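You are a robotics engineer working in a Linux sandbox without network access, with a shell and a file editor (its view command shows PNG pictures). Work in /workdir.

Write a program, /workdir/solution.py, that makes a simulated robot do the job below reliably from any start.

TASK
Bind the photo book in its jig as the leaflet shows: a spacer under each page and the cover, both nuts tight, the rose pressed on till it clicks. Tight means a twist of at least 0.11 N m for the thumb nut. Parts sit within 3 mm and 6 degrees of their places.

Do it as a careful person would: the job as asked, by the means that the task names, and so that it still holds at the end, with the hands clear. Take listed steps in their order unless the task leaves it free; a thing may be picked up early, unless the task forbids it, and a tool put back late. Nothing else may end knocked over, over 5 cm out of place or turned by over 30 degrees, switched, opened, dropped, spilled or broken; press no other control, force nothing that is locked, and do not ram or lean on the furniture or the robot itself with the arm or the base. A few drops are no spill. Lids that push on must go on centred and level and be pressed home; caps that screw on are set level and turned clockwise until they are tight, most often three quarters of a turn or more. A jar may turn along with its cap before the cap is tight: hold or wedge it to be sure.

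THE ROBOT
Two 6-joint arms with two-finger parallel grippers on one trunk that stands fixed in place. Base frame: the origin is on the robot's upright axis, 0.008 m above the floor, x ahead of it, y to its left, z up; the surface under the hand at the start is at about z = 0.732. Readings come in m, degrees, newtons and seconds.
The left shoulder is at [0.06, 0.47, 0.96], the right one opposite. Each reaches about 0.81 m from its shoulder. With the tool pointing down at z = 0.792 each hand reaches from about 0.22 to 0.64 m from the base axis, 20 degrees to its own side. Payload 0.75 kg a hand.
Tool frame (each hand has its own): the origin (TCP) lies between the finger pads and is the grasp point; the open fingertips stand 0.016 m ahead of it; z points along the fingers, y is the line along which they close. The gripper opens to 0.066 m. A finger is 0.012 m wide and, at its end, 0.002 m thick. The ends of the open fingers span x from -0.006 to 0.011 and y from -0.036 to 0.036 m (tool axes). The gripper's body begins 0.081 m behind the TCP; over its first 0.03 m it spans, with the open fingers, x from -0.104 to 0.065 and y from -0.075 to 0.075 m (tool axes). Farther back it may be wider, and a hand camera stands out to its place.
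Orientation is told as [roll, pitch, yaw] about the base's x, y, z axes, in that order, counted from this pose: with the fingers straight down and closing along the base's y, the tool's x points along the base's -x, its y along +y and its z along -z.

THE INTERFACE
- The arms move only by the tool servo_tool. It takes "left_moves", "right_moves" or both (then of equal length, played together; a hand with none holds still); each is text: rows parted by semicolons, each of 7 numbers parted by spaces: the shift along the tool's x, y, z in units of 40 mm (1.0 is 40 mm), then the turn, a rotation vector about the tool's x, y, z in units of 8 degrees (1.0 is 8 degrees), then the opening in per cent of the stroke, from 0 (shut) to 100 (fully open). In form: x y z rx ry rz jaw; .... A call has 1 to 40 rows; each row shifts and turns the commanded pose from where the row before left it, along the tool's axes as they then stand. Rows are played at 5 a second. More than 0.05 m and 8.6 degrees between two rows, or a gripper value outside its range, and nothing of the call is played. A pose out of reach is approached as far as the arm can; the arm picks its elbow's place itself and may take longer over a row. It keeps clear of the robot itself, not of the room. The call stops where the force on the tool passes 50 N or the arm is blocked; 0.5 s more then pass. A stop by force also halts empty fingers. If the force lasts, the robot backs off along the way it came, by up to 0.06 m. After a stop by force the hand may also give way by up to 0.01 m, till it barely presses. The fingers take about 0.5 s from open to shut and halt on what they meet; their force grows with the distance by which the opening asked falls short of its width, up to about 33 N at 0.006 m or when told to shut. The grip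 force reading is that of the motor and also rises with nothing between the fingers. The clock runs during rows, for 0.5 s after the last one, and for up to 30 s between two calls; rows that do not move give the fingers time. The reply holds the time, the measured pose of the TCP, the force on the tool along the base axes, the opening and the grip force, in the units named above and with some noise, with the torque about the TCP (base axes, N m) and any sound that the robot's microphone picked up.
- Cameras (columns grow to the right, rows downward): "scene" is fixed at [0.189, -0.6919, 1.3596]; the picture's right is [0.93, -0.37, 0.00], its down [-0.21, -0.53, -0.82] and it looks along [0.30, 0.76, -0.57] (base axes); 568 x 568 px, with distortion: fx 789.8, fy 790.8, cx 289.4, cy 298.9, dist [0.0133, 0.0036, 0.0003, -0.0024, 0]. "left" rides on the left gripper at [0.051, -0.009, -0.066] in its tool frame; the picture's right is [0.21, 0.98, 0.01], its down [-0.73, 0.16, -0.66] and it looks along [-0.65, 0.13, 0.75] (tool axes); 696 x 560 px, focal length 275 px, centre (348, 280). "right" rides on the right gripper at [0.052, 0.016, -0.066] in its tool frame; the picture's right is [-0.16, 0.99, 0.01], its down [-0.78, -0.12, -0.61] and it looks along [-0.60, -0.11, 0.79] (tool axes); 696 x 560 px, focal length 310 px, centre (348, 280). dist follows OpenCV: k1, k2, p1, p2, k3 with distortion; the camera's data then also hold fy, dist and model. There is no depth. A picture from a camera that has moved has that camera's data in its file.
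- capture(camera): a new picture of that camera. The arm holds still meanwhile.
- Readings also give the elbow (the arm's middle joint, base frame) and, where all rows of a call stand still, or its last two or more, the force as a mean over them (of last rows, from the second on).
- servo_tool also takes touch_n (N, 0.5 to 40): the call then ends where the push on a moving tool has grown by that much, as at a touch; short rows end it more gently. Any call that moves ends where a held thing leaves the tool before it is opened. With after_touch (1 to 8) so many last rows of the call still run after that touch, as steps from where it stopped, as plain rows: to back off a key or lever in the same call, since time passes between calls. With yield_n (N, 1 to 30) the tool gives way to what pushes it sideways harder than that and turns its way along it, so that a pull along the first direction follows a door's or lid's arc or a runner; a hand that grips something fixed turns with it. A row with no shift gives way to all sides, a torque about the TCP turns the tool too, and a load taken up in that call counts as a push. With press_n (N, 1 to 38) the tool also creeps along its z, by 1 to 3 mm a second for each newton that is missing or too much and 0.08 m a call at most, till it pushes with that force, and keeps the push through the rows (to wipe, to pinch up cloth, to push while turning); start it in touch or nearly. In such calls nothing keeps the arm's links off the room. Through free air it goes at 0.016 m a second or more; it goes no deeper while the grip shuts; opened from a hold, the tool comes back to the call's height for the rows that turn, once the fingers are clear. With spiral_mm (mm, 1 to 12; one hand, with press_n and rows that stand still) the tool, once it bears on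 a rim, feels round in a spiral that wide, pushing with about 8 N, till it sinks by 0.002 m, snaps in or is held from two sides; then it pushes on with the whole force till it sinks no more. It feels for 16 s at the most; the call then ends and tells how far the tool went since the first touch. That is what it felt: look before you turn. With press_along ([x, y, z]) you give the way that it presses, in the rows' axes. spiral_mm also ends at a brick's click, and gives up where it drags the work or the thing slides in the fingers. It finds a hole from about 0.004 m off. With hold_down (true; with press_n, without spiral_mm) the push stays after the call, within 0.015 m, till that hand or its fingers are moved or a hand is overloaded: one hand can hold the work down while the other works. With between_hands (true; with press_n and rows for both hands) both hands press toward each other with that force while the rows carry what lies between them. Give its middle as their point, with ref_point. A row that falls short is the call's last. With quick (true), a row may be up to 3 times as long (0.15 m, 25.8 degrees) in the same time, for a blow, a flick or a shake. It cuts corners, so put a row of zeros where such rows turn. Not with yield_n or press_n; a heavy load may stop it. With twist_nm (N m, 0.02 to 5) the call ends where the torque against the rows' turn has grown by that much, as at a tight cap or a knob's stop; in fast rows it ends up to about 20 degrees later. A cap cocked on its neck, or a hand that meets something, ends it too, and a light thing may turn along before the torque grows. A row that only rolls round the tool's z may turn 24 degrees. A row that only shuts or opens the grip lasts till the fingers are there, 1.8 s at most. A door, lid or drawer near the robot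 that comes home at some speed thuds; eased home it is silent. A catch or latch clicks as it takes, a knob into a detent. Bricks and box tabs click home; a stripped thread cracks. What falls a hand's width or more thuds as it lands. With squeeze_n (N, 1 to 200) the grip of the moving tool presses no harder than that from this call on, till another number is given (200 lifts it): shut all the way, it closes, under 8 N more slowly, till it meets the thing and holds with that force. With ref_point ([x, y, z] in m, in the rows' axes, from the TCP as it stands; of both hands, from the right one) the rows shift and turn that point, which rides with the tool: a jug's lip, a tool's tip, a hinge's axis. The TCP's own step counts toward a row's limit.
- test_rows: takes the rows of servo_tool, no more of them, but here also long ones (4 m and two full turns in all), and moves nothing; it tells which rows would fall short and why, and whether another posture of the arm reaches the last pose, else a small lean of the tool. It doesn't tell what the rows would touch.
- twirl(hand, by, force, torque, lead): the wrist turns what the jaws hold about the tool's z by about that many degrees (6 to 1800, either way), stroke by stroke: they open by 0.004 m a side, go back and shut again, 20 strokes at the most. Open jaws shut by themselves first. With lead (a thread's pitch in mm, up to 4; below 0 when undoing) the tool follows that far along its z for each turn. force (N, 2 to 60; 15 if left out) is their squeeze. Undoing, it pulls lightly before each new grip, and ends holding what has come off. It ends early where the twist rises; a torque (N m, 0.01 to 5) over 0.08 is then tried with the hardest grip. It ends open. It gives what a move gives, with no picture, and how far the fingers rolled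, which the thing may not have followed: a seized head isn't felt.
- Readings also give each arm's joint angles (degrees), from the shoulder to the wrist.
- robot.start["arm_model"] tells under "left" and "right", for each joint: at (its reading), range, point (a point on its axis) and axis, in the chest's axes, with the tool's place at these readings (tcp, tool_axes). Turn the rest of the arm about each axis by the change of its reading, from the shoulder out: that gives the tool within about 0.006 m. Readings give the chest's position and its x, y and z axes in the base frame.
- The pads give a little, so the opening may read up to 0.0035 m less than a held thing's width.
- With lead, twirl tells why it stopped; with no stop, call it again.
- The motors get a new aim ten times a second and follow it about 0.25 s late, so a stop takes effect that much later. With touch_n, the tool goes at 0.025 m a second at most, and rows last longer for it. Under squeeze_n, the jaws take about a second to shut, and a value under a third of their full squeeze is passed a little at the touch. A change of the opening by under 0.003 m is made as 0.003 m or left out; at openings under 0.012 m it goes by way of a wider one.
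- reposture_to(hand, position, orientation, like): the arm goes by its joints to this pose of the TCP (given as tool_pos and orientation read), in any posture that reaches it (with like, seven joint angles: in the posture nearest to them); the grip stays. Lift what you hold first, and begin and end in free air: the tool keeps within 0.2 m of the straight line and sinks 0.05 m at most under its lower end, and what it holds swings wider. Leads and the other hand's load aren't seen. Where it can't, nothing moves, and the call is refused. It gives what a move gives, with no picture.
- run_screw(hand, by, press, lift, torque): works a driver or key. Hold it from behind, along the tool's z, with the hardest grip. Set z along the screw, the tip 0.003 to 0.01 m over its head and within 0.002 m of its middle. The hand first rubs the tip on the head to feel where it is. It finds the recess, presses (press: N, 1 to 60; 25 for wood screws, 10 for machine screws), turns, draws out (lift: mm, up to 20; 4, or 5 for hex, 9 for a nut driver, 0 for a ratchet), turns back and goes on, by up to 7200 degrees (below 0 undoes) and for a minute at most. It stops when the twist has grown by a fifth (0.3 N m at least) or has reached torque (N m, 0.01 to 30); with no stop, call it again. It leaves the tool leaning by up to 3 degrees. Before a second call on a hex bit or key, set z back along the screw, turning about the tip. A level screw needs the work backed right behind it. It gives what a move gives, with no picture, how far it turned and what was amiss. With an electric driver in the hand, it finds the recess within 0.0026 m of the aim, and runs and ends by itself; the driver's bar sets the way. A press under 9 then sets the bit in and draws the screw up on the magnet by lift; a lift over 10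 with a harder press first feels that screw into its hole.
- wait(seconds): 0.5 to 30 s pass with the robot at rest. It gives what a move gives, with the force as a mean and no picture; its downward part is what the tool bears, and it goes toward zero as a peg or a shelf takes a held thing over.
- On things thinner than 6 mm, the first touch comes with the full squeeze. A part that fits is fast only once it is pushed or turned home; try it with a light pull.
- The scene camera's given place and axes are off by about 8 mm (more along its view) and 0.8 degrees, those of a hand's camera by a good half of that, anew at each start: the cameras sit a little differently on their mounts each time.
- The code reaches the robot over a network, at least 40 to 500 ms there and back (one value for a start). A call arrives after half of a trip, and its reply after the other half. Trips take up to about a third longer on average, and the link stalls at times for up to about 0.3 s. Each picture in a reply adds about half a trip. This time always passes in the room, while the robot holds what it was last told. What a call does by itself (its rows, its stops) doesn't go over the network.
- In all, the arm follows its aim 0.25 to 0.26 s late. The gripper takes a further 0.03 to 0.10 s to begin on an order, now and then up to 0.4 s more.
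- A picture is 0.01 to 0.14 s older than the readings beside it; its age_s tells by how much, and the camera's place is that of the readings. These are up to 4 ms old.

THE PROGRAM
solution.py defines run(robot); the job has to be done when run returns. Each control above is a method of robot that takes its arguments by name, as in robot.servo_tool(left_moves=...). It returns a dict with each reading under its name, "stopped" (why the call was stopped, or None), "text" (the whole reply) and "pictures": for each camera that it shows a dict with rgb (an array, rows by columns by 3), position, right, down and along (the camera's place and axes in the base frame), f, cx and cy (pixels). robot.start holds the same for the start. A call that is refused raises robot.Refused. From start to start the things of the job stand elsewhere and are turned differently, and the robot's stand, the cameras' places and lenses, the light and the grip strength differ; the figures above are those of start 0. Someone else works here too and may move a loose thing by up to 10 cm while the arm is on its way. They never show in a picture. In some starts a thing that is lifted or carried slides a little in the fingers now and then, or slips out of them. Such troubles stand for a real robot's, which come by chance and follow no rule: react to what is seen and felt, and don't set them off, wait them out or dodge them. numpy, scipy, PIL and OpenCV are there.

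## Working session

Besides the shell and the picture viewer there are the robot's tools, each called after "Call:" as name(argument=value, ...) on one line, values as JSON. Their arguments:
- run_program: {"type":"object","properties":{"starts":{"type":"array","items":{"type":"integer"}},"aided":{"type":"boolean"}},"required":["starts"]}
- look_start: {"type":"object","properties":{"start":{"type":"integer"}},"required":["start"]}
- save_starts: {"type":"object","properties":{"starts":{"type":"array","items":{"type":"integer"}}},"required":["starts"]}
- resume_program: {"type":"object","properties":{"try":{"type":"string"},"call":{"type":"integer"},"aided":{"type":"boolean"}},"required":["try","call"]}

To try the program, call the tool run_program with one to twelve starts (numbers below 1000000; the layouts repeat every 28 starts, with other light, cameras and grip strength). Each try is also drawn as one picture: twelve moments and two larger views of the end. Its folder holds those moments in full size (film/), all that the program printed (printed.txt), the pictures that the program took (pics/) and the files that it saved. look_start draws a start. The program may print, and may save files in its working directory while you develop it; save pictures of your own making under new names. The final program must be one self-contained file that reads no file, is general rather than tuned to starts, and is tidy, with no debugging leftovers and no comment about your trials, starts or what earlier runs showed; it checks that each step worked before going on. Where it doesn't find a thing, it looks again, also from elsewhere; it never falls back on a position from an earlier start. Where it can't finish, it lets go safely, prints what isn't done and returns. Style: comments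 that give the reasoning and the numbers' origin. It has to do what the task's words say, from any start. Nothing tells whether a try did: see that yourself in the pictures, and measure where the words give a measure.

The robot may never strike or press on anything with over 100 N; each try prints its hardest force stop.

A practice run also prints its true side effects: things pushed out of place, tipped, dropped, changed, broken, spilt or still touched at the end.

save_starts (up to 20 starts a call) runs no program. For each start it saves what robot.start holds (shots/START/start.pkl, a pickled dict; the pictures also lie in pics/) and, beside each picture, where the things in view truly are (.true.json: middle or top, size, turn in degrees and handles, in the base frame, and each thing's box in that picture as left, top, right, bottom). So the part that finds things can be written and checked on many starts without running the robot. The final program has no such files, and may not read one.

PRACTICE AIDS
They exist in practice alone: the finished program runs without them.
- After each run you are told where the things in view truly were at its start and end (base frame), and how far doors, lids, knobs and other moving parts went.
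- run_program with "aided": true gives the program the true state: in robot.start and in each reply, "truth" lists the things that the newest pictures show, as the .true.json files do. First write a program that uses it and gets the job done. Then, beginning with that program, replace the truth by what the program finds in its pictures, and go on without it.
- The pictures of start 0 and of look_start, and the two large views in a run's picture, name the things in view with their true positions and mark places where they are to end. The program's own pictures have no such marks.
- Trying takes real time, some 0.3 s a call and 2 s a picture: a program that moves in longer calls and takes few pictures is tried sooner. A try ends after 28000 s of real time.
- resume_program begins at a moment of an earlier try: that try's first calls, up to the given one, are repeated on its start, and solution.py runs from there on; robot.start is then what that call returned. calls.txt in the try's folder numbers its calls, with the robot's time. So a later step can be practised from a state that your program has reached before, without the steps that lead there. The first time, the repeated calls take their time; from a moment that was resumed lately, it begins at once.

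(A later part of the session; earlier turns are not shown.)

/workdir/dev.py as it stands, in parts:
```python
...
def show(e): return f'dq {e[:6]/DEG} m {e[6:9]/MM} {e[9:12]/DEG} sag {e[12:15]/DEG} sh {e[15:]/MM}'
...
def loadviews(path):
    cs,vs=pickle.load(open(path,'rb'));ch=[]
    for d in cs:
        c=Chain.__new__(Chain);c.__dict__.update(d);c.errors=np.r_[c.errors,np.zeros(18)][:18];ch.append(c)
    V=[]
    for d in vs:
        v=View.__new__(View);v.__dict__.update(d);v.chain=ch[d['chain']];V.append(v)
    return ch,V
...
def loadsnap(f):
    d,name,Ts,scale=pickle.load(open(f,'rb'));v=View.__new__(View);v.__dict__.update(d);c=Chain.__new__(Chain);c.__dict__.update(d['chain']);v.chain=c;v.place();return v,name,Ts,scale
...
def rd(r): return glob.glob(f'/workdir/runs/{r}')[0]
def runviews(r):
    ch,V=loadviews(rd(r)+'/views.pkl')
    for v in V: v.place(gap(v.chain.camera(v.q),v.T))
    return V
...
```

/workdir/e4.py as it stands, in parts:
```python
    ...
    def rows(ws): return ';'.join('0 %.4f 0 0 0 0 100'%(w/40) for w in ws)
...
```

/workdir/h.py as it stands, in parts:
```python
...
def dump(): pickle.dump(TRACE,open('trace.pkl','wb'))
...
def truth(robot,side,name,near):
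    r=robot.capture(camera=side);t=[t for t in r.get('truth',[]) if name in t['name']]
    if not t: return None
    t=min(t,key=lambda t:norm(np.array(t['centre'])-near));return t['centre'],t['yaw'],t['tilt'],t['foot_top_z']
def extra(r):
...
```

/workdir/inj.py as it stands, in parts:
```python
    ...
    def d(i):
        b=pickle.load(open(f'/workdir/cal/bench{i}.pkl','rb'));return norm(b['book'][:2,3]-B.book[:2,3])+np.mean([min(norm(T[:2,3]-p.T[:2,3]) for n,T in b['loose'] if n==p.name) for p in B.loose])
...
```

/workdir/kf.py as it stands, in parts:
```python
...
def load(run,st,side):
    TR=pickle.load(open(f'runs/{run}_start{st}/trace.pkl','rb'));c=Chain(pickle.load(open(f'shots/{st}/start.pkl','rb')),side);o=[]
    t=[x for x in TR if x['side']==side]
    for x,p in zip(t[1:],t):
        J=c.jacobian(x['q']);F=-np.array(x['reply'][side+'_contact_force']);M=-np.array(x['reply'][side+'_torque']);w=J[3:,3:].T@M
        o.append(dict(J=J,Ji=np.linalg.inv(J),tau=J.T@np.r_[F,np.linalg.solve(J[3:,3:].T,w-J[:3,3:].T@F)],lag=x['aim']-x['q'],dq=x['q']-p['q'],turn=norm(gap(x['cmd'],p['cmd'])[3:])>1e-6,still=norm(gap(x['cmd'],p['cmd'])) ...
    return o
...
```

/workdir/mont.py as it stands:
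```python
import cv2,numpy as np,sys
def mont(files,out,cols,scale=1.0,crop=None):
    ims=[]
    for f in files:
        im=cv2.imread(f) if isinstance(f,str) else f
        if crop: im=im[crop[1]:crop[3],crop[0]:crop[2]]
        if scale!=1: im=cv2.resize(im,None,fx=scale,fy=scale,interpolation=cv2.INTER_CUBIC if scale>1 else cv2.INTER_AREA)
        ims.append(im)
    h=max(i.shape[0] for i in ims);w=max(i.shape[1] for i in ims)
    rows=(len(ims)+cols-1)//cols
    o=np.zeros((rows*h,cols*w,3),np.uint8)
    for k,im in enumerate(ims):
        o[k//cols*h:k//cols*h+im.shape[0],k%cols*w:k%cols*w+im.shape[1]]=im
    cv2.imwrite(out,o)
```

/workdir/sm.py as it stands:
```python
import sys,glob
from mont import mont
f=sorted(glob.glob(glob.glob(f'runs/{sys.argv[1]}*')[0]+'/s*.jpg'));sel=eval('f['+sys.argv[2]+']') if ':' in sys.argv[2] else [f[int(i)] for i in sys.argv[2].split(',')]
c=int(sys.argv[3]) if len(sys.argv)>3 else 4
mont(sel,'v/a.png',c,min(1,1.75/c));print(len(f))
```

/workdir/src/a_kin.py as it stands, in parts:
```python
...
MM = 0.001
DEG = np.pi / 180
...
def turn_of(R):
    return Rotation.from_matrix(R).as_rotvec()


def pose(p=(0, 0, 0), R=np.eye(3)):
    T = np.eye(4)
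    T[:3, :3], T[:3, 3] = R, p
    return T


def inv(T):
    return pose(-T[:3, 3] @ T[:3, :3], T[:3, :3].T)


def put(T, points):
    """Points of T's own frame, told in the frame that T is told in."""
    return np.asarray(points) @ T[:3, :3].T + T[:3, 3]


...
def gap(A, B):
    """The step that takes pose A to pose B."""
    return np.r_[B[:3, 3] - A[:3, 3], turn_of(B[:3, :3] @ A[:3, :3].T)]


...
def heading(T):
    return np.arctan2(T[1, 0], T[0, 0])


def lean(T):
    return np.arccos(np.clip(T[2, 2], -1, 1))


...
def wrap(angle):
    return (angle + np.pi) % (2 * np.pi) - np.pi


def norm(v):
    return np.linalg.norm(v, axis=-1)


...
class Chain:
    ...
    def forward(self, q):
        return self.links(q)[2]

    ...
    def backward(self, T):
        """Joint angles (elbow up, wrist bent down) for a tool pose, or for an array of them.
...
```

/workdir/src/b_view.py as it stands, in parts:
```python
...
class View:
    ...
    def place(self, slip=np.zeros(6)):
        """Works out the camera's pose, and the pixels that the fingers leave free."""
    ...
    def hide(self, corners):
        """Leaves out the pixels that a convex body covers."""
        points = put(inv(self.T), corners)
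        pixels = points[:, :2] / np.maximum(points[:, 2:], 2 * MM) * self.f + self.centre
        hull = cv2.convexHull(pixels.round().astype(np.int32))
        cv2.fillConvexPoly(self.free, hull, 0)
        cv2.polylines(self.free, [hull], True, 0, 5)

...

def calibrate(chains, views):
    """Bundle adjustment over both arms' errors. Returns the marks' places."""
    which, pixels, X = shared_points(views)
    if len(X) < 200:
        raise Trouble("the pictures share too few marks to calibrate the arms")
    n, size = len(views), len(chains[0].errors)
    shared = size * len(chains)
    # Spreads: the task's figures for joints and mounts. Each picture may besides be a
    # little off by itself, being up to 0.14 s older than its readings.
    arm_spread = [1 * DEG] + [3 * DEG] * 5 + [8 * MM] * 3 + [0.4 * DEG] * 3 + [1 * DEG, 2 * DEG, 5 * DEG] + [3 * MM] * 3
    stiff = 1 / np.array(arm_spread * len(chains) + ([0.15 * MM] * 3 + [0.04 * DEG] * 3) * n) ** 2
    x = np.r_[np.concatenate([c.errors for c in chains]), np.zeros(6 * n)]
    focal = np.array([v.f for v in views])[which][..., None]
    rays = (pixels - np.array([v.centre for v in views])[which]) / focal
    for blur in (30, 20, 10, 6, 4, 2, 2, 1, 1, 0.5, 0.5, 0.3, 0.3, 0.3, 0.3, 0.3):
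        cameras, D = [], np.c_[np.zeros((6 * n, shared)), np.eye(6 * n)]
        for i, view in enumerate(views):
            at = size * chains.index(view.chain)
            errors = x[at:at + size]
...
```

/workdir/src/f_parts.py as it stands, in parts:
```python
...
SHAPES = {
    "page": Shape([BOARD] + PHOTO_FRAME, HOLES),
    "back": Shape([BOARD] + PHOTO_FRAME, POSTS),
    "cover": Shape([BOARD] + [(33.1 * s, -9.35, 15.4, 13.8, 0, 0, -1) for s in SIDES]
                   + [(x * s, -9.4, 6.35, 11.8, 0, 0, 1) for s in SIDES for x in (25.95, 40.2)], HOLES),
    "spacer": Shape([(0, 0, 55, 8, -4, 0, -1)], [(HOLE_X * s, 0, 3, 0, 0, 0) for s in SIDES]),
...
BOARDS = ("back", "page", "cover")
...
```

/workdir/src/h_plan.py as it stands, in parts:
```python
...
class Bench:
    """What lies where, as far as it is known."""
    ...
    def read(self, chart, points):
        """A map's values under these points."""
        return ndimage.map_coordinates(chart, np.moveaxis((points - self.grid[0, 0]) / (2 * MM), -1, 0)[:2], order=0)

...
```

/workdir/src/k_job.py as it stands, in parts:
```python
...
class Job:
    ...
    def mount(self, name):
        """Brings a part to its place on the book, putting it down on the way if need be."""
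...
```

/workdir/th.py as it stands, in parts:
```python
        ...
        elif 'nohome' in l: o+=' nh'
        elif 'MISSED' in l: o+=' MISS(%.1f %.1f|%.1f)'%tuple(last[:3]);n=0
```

View /workdir/runs/033_start16/film.png

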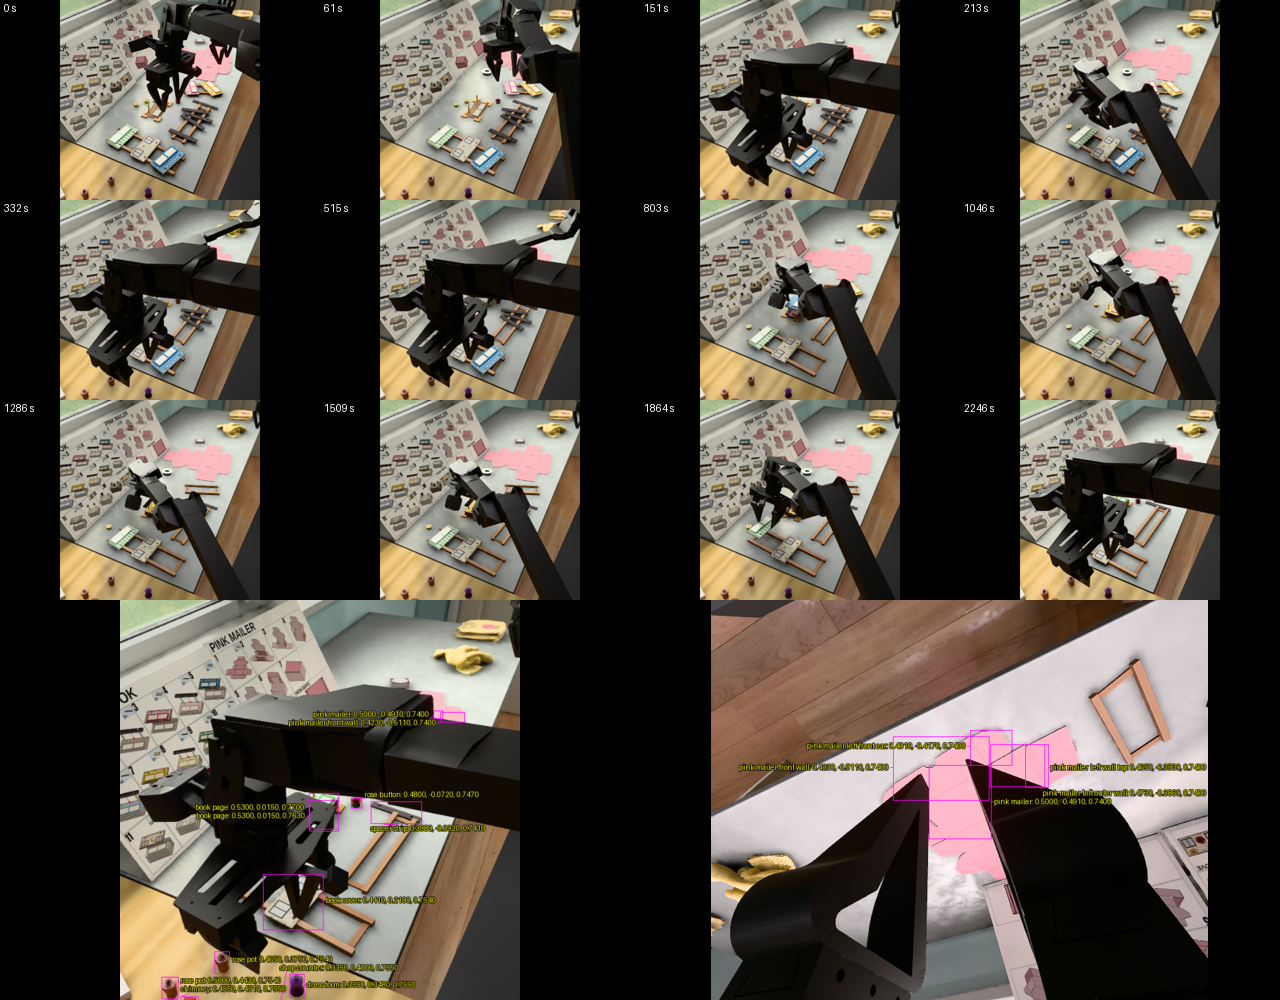

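```bash
cd /workdir && cat > t.py <<'E'
from dev import *
r='033_start16'
ch,V=loadviews(rd(r)+'/views.pkl');V=V[:-2]
for n in (108,109,110,111,112,122,123,127,129,142,53,54,51,52):
    v,name,Ts,scale=loadsnap(f'runs/{r}/s{n:03d}.pkl');v.chain=ch[1] if v.chain.shoulder[1]>0 else ch[0];V.append(v);v.n=n;v.held=Ts[0] if name=='hold' else None
for v in V:
    v.place()
    if getattr(v,'held',None) is not None: v.hide(put(v.held,SHAPES['spacer'].rows[:,:3]*MM))
src=open('src/b_view.py').read();exec(src[src.index('def calibrate'):].replace('[0.15 * MM] * 3 + [0.04 * DEG] * 3','[4 * MM] * 3 + [0.4 * DEG] * 3'))
X=calibrate(ch,V);print(len(X),[show(c.errors) for c in ch])
pickle.dump([(ch.index(v.chain),v.q,v.T,getattr(v,'n',0)) for v in V],open('o1/free16.pkl','wb'))
B=Bench(V[:-14],X);print(B.book[:3,3]/MM,B.scale);[print(p.name,p.T[:3,3]/MM,'%.1f %.1f'%(heading(p.T)/DEG,lean(p.T)/DEG)) for p in B.loose if p.kind in BOARDS+('rose',)]
T=json.load(open(glob.glob('shots/16/pics/*scene*.true.json')[0]));T=T if isinstance(T,list) else T['things']
[print(t['name'],t['centre'],t['yaw'],t['foot_top_z']) for t in T if 'book' in t['name'] or 'rose b' in t['name']]
E
python t.py
```

```text
8551 ['dq [-0.71  0.25 -1.28  4.95  1.01  1.67] m [ 5.47  2.26 -9.81] [-0.27  0.37  0.03] sag [-0.05  0.39  1.78] sh [0.56 0.47 0.71]', 'dq [-0.31 -0.16  0.07  4.93  3.57  1.67] m [ 5.37 -3.13 -7.99] [-0.38  0.37  0.03] sag [-0.48  0.01 -0.53] sh [-0.56 -0.47 -0.71]']Traceback (most recent call last):
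  File "/workdir/t.py", line 11, in <module>
    pickle.dump([(ch.index(v.chain),v.q,v.T,getattr(v,'n',0)) for v in V],open('o1/free16.pkl','wb'))
                                                                          ~~~~^^^^^^^^^^^^^^^^^^^^^^
NotADirectoryError: [Errno 20] Not a directory: 'o1/free16.pkl'
```

```bash
cd /workdir && sed -i "s#o1/free16.pkl#v/free16.pkl#" t.py && python t.py
```

```text
8551 ['dq [-0.71  0.25 -1.28  4.95  1.01  1.67] m [ 5.47  2.26 -9.81] [-0.27  0.37  0.03] sag [-0.05  0.39  1.78] sh [0.56 0.47 0.71]', 'dq [-0.31 -0.16  0.07  4.93  3.57  1.67] m [ 5.37 -3.13 -7.99] [-0.38  0.37  0.03] sag [-0.48  0.01 -0.53] sh [-0.56 -0.47 -0.71]']
[526.6   23.29 749.17] 0.9763218262159841
blue [362.4  222.13 755.59] 78.3 0.9
green [545.79 219.07 757.74] 87.0 1.2
pink [ 474.69 -178.21  759.83] -55.4 1.0
yellow [ 396.1  -220.35  759.22] -35.8 0.6
cover [447.32 220.9  756.52] 90.0 1.1
rose [477.69 -60.58 761.86] 0.0 0.0
book page [0.476, -0.188, 0.752] -56.0 [0.749, 0.756]
book page [0.366, 0.217, 0.753] 78.0 [0.75, 0.757]
book page [0.396, -0.23, 0.752] -36.0 [0.749, 0.756]
book page [0.551, 0.212, 0.753] 87.0 [0.75, 0.757]
book cover [0.452, 0.215, 0.754] 90.0 [0.75, 0.757]
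rose button [0.48, -0.072, 0.747] 87.0 [0.739, 0.755]
```

```bash
cd /workdir && cat > t2.py <<'E'
from dev import *
ch,V=loadviews(rd('033_start16')+'/views.pkl')
ch[0].errors[6:12]=np.array([5.47,2.26,-9.81,-.27,.37,.03])*U;ch[1].errors[6:12]=np.array([5.37,-3.13,-7.99,-.38,.37,.03])*U
a=np.array([[362.4,222.13,755.59],[545.79,219.07,757.74],[474.69,-178.21,759.83],[396.1,-220.35,759.22],[447.32,220.9,756.52]])*MM
b=np.array([[366,217,752.6],[551,212,752.6],[476,-188,752],[396,-230,752],[452,215,752.6]])*MM
R=Rotation.align_vectors(b-b.mean(0),a-a.mean(0))[0].as_matrix();W=pose(b.mean(0)-R@a.mean(0),R);print(turn_of(R)/DEG,(put(W,a)-b).T/MM)
D=pickle.load(open('v/free16.pkl','rb'))
for k,q,T,n in sorted(D,key=lambda d:(d[0],d[1][2])):
    c=ch[k];tool=W@T@inv(c.mount());g=gap(c.forward(q),tool)/U
    print(k,n,(q/DEG).round().astype(int),(wrap(c.backward(tool)-q)/DEG).round(1),g[:3].round(0),'%.1f'%norm(g[:3]))
E
python t2.py
```

```text
[ 0.51  0.67 -0.51] [[ 0.85 -0.78 -0.43  0.6  -0.24]
 [-1.63 -1.35  2.02  2.59 -1.63]
 [ 0.03  0.    0.03 -0.02 -0.05]]
0 0 [48 38 48  3 99 28] [-2.3  0.5 -0.7  5.5  0.8  0.5] [ 1. -1.  1.] 2.0
0 0 [48 49 53  0 79 -2] [-2.   0.2 -0.5  5.7  0.5  0.7] [0. 1. 1.] 1.3
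0 0 [ 55  49  56 -21  88 -57] [-1.9 -0.8  1.5  5.8 -0.8  1.2] [-6. -4. -6.] 9.3
0 0 [32 33 65  7 90 41] [-2.2  0.9 -0.9  5.5  0.8  0.4] [2. 1. 0.] 2.2
0 0 [ 58  41  65  -5  74 -90] [-1.9 -1.   1.7  5.9 -0.7  0.7] [-5. -3. -0.] 5.6
0 0 [34 42 68 27 68 89] [-2.2  0.4 -0.2  5.8  1.   0. ] [ 5. -1.  6.] 8.0
0 0 [37 36 69  7 99 17] [-1.9  0.3 -0.1  5.3  0.2  0.6] [-1.  4.  1.] 4.0
0 0 [ 54  34  81   3  61 143] [-0.1  1.1 -0.6  5.6 -1.6  2.5] [-8. 15. -4.] 17.7
0 0 [  50   29   83  -26   57 -108] [-2.3 -0.5  1.2  6.1 -0.7  0.7] [-3. -9. -8.] 12.2
0 0 [ 36  22  91  14  45 147] [-2.5  0.3  0.3  7.   0.7 -0.9] [ 3. -5. -0.] 5.6
1 127 [ -36   66   30  -28   62 -127] [ -0.3   9.5 -19.    6.5  13.1  -2.6] [  1.  11. -11.] 15.5
1 142 [ -36   66   31  -28   62 -127] [ -0.2   5.7 -11.3   5.8   9.1  -0.9] [  0.  12. -11.] 16.5
1 123 [ -36   65   32  -28   61 -126] [ -0.3   6.7 -13.3   6.1  10.2  -1.5] [  0.  10. -11.] 15.5
1 129 [ -36   66   33  -28   59 -126] [ -0.7  10.4 -22.1   8.2  16.1  -4.2] [ 1.  8. -7.] 10.7
1 108 [ -36   61   38  -29   59 -125] [ -0.6   5.2 -10.    5.7   8.3  -0.5] [ -2.   5. -12.] 13.3
1 109 [-35  57  44 -30  79 -83] [-0.7  4.8 -9.2  4.8  7.9  0.2] [-0.  7. -8.] 10.6
1 51 [-34  55  46 -30  79 -81] [-1.   3.8 -6.9  5.   6.8 -0.1] [ -4.   7. -10.] 12.8
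1 0 [-54  54  46  18  98  46] [-0.5  4.  -6.9  5.2  6.5  3.2] [8. 6. 6.] 12.1
1 0 [-50  38  47  -2 100 -31] [-0.5  3.3 -5.1  4.8  5.8  2.3] [ 7. 10. -2.] 12.6
1 112 [ -39   53   50  -27   60 -118] [-0.9  3.4 -6.2  5.3  6.3  1. ] [ -3.   4. -10.] 11.2
1 54 [ -39   53   51  -27   59 -119] [-0.9  3.2 -5.8  5.2  6.5  0.1] [ -4.   4. -11.] 12.4
1 0 [-35  50  52 -25  81 -80] [-1.1  3.4 -6.1  5.1  6.6  0.4] [-2.  8. -7.] 10.9
1 53 [ -40   51   55  -17   49 -151] [-0.9  3.2 -5.8  5.   6.5  0.5] [ -3.   2. -11.] 11.1
1 111 [ -39   50   56  -18   48 -150] [-0.9  3.4 -6.2  5.   6.4  1.4] [ -2.   0. -10.] 10.2
1 0 [-50  47  56   0  77   0] [-0.5  3.1 -5.2  4.8  6.1  2.3] [ 7. 10. -2.] 12.1
1 122 [ -35   51   61  -32   49 -119] [-0.9  3.2 -5.9  5.5  6.3  0.6] [ -5.  -1. -11.] 12.0
1 0 [-34  32  65  -7  90 -44] [-1.   3.1 -4.6  4.8  5.6  1.6] [ 3.  8. -3.] 8.9
1 110 [ -31   45   66  -30   54 -111] [-1.1  2.7 -4.9  5.1  5.4  1. ] [-4. -0. -9.] 10.0
1 0 [-59  39  68   6  73  89] [-0.4  2.9 -4.3  4.7  5.5  2.5] [10.  8. -2.] 13.2
1 0 [-39  34  70  -8 100 -19] [-0.8  3.1 -4.8  5.1  5.8  1.7] [7. 9. 1.] 11.6
1 52 [ -29   42   72  -31   52 -108] [-1.4  2.4 -4.   5.6  5.3  0.3] [ -8.  -1. -11.] 13.2
1 0 [ -55   34   81   -3   61 -144] [-0.4  2.2 -3.2  4.6  5.2  2.3] [ 6. 10. -4.] 12.3
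1 0 [-51  28  85  26  57 107] [-0.7  2.6 -3.6  4.4  4.6  2.6] [9. 3. 1.] 10.0
1 0 [ -33   24   87  -21   52 -127] [-1.3  2.5 -3.6  5.1  5.   0.9] [ -4.   1. -10.] 11.1
```

```bash
cd /workdir && g(){ grep 'TROUB\|ALSO\|cost\|MISS\|inspect\|RESEAT\|INJECT\|shove\|drag\|twist\|bench' runs/033_start$1/log.txt | tr -s ' ' | cut -c1-125; }; g 60 | tail -32; echo; g 41 | head -22
```

```text
109 RESEAT cost 0.0
116 inspect [-0.06 0.01 0.22 0.6 -1.07 0.03] q0.95 seat [ 0.97 0.27 3.5 1.35 -5.94 1.93]
116 RESEAT cost 0.3
118 TROUBLE mount the fingers did not get down beside the part
118 green left cost 0.0 [338.52 199.12 745.21] tilt 20 u -14 t 1146.8
122 inspect [ 0.61 -0.34 -0.13 0.21 -0.21 0.13] q0.96 seat [ 1.71 0.2 3.7 1.15 -6.26 2.05]
122 RESEAT cost 1.3
124 TROUBLE mount the fingers did not get down beside the part
124 green left cost 0.0 [338.52 199.12 745.21] tilt 20 u -14 t 1154.1
128 inspect [ 0.52 0.29 -0.02 -0.24 0.14 0.23] q0.96 seat [ 2.31 0.39 3.8 0.88 -6.12 2.19]
128 RESEAT cost 21.7
130 TROUBLE mount the left arm stopped short: stopped in row 2 (left hand): the force on the tool passed its limit at 50 N (t
130 green left cost 0.0 [338.52 199.12 745.21] tilt 20 u -14 t 1285.6
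134 inspect [ 0.11 -0.04 -1.37 -0.4 0.13 -0.81] q0.95 seat [ 2.48 0.62 2.88 0.5 -6.07 1.39]
134 RESEAT cost 27.0
136 TROUBLE mount the left arm stopped short: stopped in row 8 (left hand): the force on the tool passed its limit at 55 N (t
136 green left cost 0.0 [338.52 199.12 745.21] tilt 20 u -14 t 1358.5
140 inspect [ 2.79 -2.14 -0.26 0.36 0.31 -1.38] q0.94 seat [ 5.27 -0.87 3.28 0.51 -5.77 0.01]
140 RESEAT cost 17.3
147 inspect [-0.03 0.02 -0.12 -0.05 0.7 -0.02] q0.95 seat [3.4 3.7 6. 0.17 0.17 0.38]
147 RESEAT cost 22.3
149 TROUBLE mount the left arm stopped short: stopped in row 3 (left hand): the force on the tool passed its limit at 50 N (t
149 green left cost 0.0 [338.52 199.12 745.21] tilt 20 u -14 t 1543.9
153 inspect [ 10.09 -15.93 -2.12 -4.03 -0.12 2.4 ] q0.91 seat [ 14.08 -15. 4.12 -4.03 0.13 2.33]
153 RESEAT cost 24.1
160 inspect [ 0.07 0.03 0.07 0.08 -0.35 0.12] q0.94 seat [ 4.33 0.98 3.06 0.54 -5.65 1.47]
160 RESEAT cost 28.1
162 TROUBLE mount the left arm stopped short: stopped in row 3 (left hand): the force on the tool passed its limit at 53 N (t
162 green left cost 0.0 [338.52 199.12 745.21] tilt 20 u -14 t 1712.6
166 inspect [16.64 -0.89 1.14 0.14 -3.4 1.43] q0.92 seat [22.05 0.72 5.02 0.39 -9.16 2.89]
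166 RESEAT cost 15.8
168 TROUBLE mount the fingers did not get down beside the part

 0 bench [414.05 -42.39 742.21] -86.2 scale 0.973 12
 0 spacer right cost 0.0 [254.01 -90.85 752.54] tilt 20 u -14 t 145.9
 12 shove pink left cost 51.8 False [220.43 187.87 752.37] [24.71 -3.82 0. ]
 12 drag [21.54 -8.96 -0.35 0.48 0.99 -1.16] [34.59 -5.35 0. ] op 0.0 gf 23.6 F [-14.5, 9.5, 12.9] M [-0.22, -0.09, 0.2]
 13 drag [22.39 -8.95 -0.22 -0.18 -0.06 -0.55] [24.71 -3.82 0. ] op 0.0 gf 24.0 F [6.8, -11.1, -0.4] M [0.15, 0.33, -0.06]
 22 shove pink left cost 80.4 False [242.96 179.47 752.57] [11.84 -1.95 0. ]
 22 drag [ 9.59 -5.11 -0.72 0.67 0.93 -0.79] [21.71 -3.58 0. ] op 0.0 gf 25.9 F [-13.7, 10.0, 13.4] M [-0.19, -0.08, 0.15]
 23 drag [11.05 -5.45 -0.59 -0.22 -0.2 -0.7 ] [11.84 -1.95 0. ] op 0.0 gf 26.3 F [6.5, -10.2, -0.4] M [0.25, 0.25, -0.05]
 32 shove pink left cost 90.6 False [253.75 173.99 752.42] [-1.97 0.33 -0. ]
 32 drag [-4.04 2.25 0.19 -0.3 -0.52 0.56] [-11.83 1.99 -0. ] op 0.0 gf 23.6 F [12.2, -8.0, 1.6] M [0.17, 0.19, -0.27]
 33 drag [-4.13 2.12 -0.06 0.14 0.35 -0. ] [-1.97 0.33 -0. ] op 0.0 gf 23.5 F [-9.5, 8.2, 11.0] M [-0.14, -0.16, 0.17]
 42 shove pink left cost 118.1 False [248.85 176.08 752.15] [11.85 -1.9 0. ]
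 42 drag [11.07 -5.17 -0.33 0.63 0.73 -0.72] [21.72 -3.48 0. ] op 0.0 gf 24.1 F [-14.3, 10.7, 14.4] M [-0.23, -0.01, 0.18]
 43 drag [11.81 -4.8 -0.1 -0.25 -0.2 -0.39] [11.85 -1.9 0. ] op 0.0 gf 23.9 F [7.7, -9.9, -1.2] M [0.14, 0.24, -0.03]
 52 shove pink left cost 130.2 False [259.89 171.24 752.26] [-1.97 0.33 -0. ]
 52 drag [-4.82 2.41 -0.07 -0.56 -0.48 0.61] [-11.83 1.98 -0. ] op 0.0 gf 25.7 F [11.1, -7.5, 1.3] M [0.2, 0.19, -0.23]
 53 drag [-5.71 2.74 -0.28 0.47 0.74 0.04] [-1.97 0.33 -0. ] op 0.0 gf 25.7 F [-9.3, 9.6, 13.3] M [-0.07, -0.13, 0.15]
 58 pink left cost 84.4 STOP [254.62 173.69 752.45] tilt 25 u -45 t 505.7
 63 TROUBLE mount the pink part does not sit in its place
 63 pink left cost 0.0 [508.57 158.02 741.94] tilt 20 u -14 t 555.2
 73 spacer right cost 0.0 [265.43 -8.63 753.3 ] tilt 20 u 14 t 215.2
 81 blue left cost 0.0 [317.66 171.72 752.21] tilt 20 u -5 t 614.4
```

```bash
cd /workdir && g(){ grep 'TROUB\|ALSO\|cost\|MISS\|inspect\|RESEAT\|INJECT\|shove\|drag\|twist\|bench' runs/033_start$1/log.txt | tr -s ' ' | cut -c1-125; }; g 60 | head -22; grep -A22 '109   RESEAT' runs/033_start60/log.txt | tr -s ' ' | cut -c1-110;  python sm.py 033_start60 110,111,114,117,129,148 3
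```

```text
 0 bench [437.86 -28.16 735.2 ] -87.7 scale 0.973 13
 0 INJECT unseat
 2 spacer left cost 0.0 [308.99 47.19 746.67] tilt 20 u 14 t 134.5
 7 inspect [-2.43 5.63 3.63 3.36 1.1 2.96] q0.94 seat [-2.43 5.63 3.63 3.36 1.1 2.96]
 7 RESEAT cost 0.0
 14 inspect [ 0.09 0.26 0.04 -0.06 0.02 0.08] q0.94 seat [ 3.42 -0. 3.1 0.4 -6.07 -1.05]
 14 RESEAT cost 0.0
 21 inspect [ 0.08 -0.04 0.06 0.08 -0.11 0.02] q0.93 seat [-0.08 -0.12 0.15 0.19 0.05 -0.18]
 28 pink left cost 0.0 [522.92 166.53 744.96] tilt 20 u -14 t 444.8
 36 MISSED [1.68 1.51]
 45 spacer left cost 0.0 [323.02 14.14 745.95] tilt 20 u 14 t 524.1
 53 INJECT unseat
 55 TROUBLE mount the fingers did not get down beside the part
 55 blue right cost 0.0 [ 324.62 -235.09 746.14] tilt 20 u 14 t 612.8
 65 spacer right cost 0.0 [ 312.17 -142.08 746.73] tilt 20 u 14 t 659.0
 73 yellow left cost 0.0 [426.69 184.05 745.2 ] tilt 20 u -14 t 589.6
 83 INJECT unseat
 85 spacer right cost 0.0 [ 313.78 -104.02 745.18] tilt 20 u 14 t 718.5
 92 MISSED [ 0.82 -1.91]
 98 green left cost 0.0 [338.52 199.12 745.21] tilt 20 u -14 t 813.0
102 inspect [-0.37 -0.01 -1.14 3.09 1.14 -0.86] q0.93 seat [-1.2 0.7 3.41 3.13 1.04 2.73]
102 RESEAT cost 0.1
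109 RESEAT cost 0.0
109 see yellow [ 0.13 -0.03 -0.15 -0.17 0.09 -0.01] z20.84 q0.96
110 see yellow [ 0.24 0.07 0.08 -0.03 -0.03 -0. ] z20.93 q0.94
111 home 1 [-0.39 0.34 0.23 -0.24 0.11 -0.03]
111 home 4 [-0.64 0.03 0.18 0.09 -0.04 -0.3 ]
111 shut op 55.4 gf 32.2 F [-12.7, -11.1, 2.6] M [0.15, -0.32, -0.02]
111 home 1 [ 0.03 -0.53 0.4 -0.09 0. -0.01]
111 lower [ 1.05 0.09 5.49 0.3 -0.29 0.05]
111 lower [ 2.41 0.42 5.4 0.23 -0.31 0.77]
111 lower [ 2.77 0.45 5.08 0.43 -0.78 0.68]
111 lower [ 2.97 0.45 5.08 0.43 -0.78 0.68]
111 lower [ 3.04 0.37 5.28 0.33 -0.69 0.72]
111 see yellow [-4.41 -0.61 -2.25 0.35 -3.98 1.06] z18.14 q0.93
112 bow [-10. -17.32 0. ] 0.0
112 bow [-30. -51.96 0. ] 0.0
116 inspect [-0.06 0.01 0.22 0.6 -1.07 0.03] q0.95 seat [ 0.97 0.27 3.5 1.35 -5.94 1.93]
116 RESEAT cost 0.3
116 see yellow [ 0.16 0.3 0.26 -0.41 -0.12 -0.02] z21.15 q0.96
117 see yellow [-0.15 0.04 0.05 0. -0. -0. ] z21.21 q0.97
118 home 1 [0.58 0.32 0.63 0.81 0.39 0.14]
118 nohome [ 0.83 0.01 3.73 0.31 0.11 -0.41]
118 TROUBLE mount the fingers did not get down beside the part
118 green left cost 0.0 [338.52 199.12 745.21] tilt 20 u -14 t 1146.8
168
```

View /workdir/v/a.png

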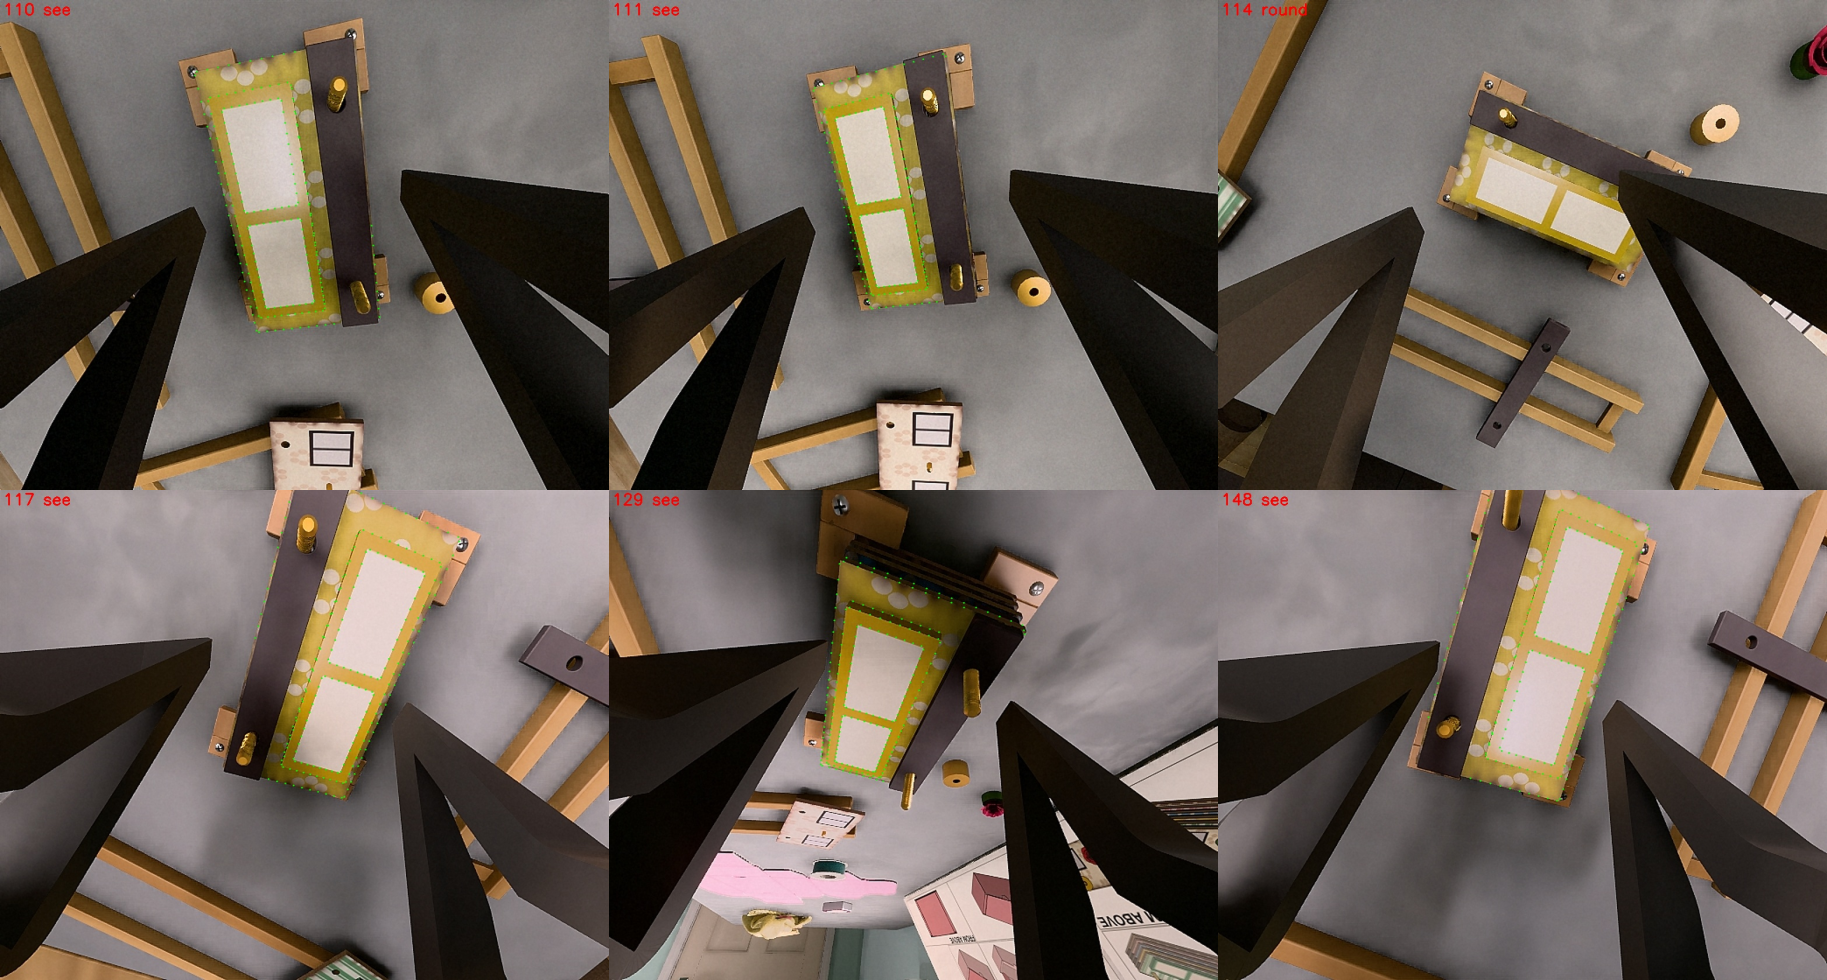

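```bash
cd /workdir && g(){ grep 'TROUB\|ALSO\|cost\|MISS\|inspect\|RESEAT\|INJECT\|shove\|drag\|twist\|bench' runs/033_start$1/log.txt | tr -s ' ' | cut -c1-125; }; g 30 | sed -n '1,3p;/nut/,$p' | tail -16; grep -m3 '  nut\|  rose' runs/033_start30/log.txt; for s in 40 28 1; do echo; grep -B5 'TROUB' runs/033_start$s/log.txt | grep -v ' see \|book \|posts'| tr -s ' ' | cut -c1-125; done
```

```text
 0 bench [494.32 42.72 750.22] -89.4 scale 0.973 13
 0 spacer left cost 0.0 [364.47 74.34 760.64] tilt 20 u 14 t 121.0
 8 pink left cost 0.0 [370.17 276.43 760.75] tilt 20 u -14 t 212.6
101 nut right cost 4.9 [574.91 -76.39 758.98] tilt 20 u -4 t 780.6
104 TROUBLE mount the part is no longer where it was
108 nut left cost 14.4 [577.83 14.61 758.98] tilt 30 u -4 t 729.6
120 inspect [ 0.22 -0.08 -0.13 -0.31 -0.04 -0.03] q0.96 seat [-0.59 -0.01 -0.27 -0.31 -0.04 -0.19]
171 twist 0.170 proud 0.21
171 TROUBLE mount no hand can take the nut part as it seems to lie
175 TROUBLE mount no hand can take the nut part as it seems to lie
179 TROUBLE mount no hand can take the nut part as it seems to lie
183 TROUBLE mount no hand can take the nut part as it seems to lie
187 TROUBLE mount no hand can take the nut part as it seems to lie
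191 TROUBLE mount no hand can take the nut part as it seems to lie
195 TROUBLE mount no hand can take the nut part as it seems to lie
  0     nut [577.73  14.06 758.98] 0 0
  0     nut [574.91 -76.39 758.98] 0 0
  0     rose [596.62 146.67 762.87] 0 0

 33 bow [-40. -0. 0.] 0.0
 35 home 1 [-0.36 -0.5 -0.03 -0.6 -0.57 -0.29]
 35 nohome [-0.06 -0.27 1.53 -0.03 0.2 -0.14]
 35 TROUBLE mount the fingers did not get down beside the part
--
206 in [-0.28 -0.45 -0.25 -0.55 0.24 0.08]
206 in [-0.38 -0.45 -0.25 -0.55 0.24 0.07]
206 hold [ 0.01 0.14 -0.81 5.31 -0.47 -0.08] q0.88 op16.3
208 MISSED [1.12]
208 TROUBLE mount a pose is out of the right arm's reach

 86 home 1 [ 0.88 -0.08 0.74 0.66 0.05 0.06]
 86 nohome [ 0.18 -1.77 1.59 0.21 -0.05 -0.03]
 86 TROUBLE mount the fingers did not get down beside the part
--
 89 home 2 [-0.21 0.04 0. 0.2 -0.09 0.08]
 89 nohome [ 2.2 -3.24 5.14 -0.85 -0.07 -0.24]
 89 TROUBLE mount the fingers did not get down beside the part
--
 92 home 4 [ 0.08 -0.07 -0.54 1.11 0.53 -0.29]
 92 nohome [ 0.97 -1.21 3.75 -0.51 -0.27 -0.15]
 92 TROUBLE mount the fingers did not get down beside the part

 21 home 1 [-0.27 -0.15 -0.35 -0.07 -0.26 -0.06]
 21 nohome [ 0.04 -0.3 1.55 -0.32 -0.32 -0.21]
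 21 TROUBLE mount the fingers did not get down beside the part
--
 34 home 1 [ 0.43 0.37 0.9 -0.41 -0.12 -0.19]
 34 nohome [ 0.11 -0.24 1.4 -0.51 -0.14 -0.09]
 34 shut op 55.8 gf 33.5 F [-10.9, -10.6, 4.3] M [-0.14, 0.3, -0.05]
 34 TROUBLE mount the right arm stopped short: stopped in row 11 (right hand): the held thing left the tool; the commanded po
```

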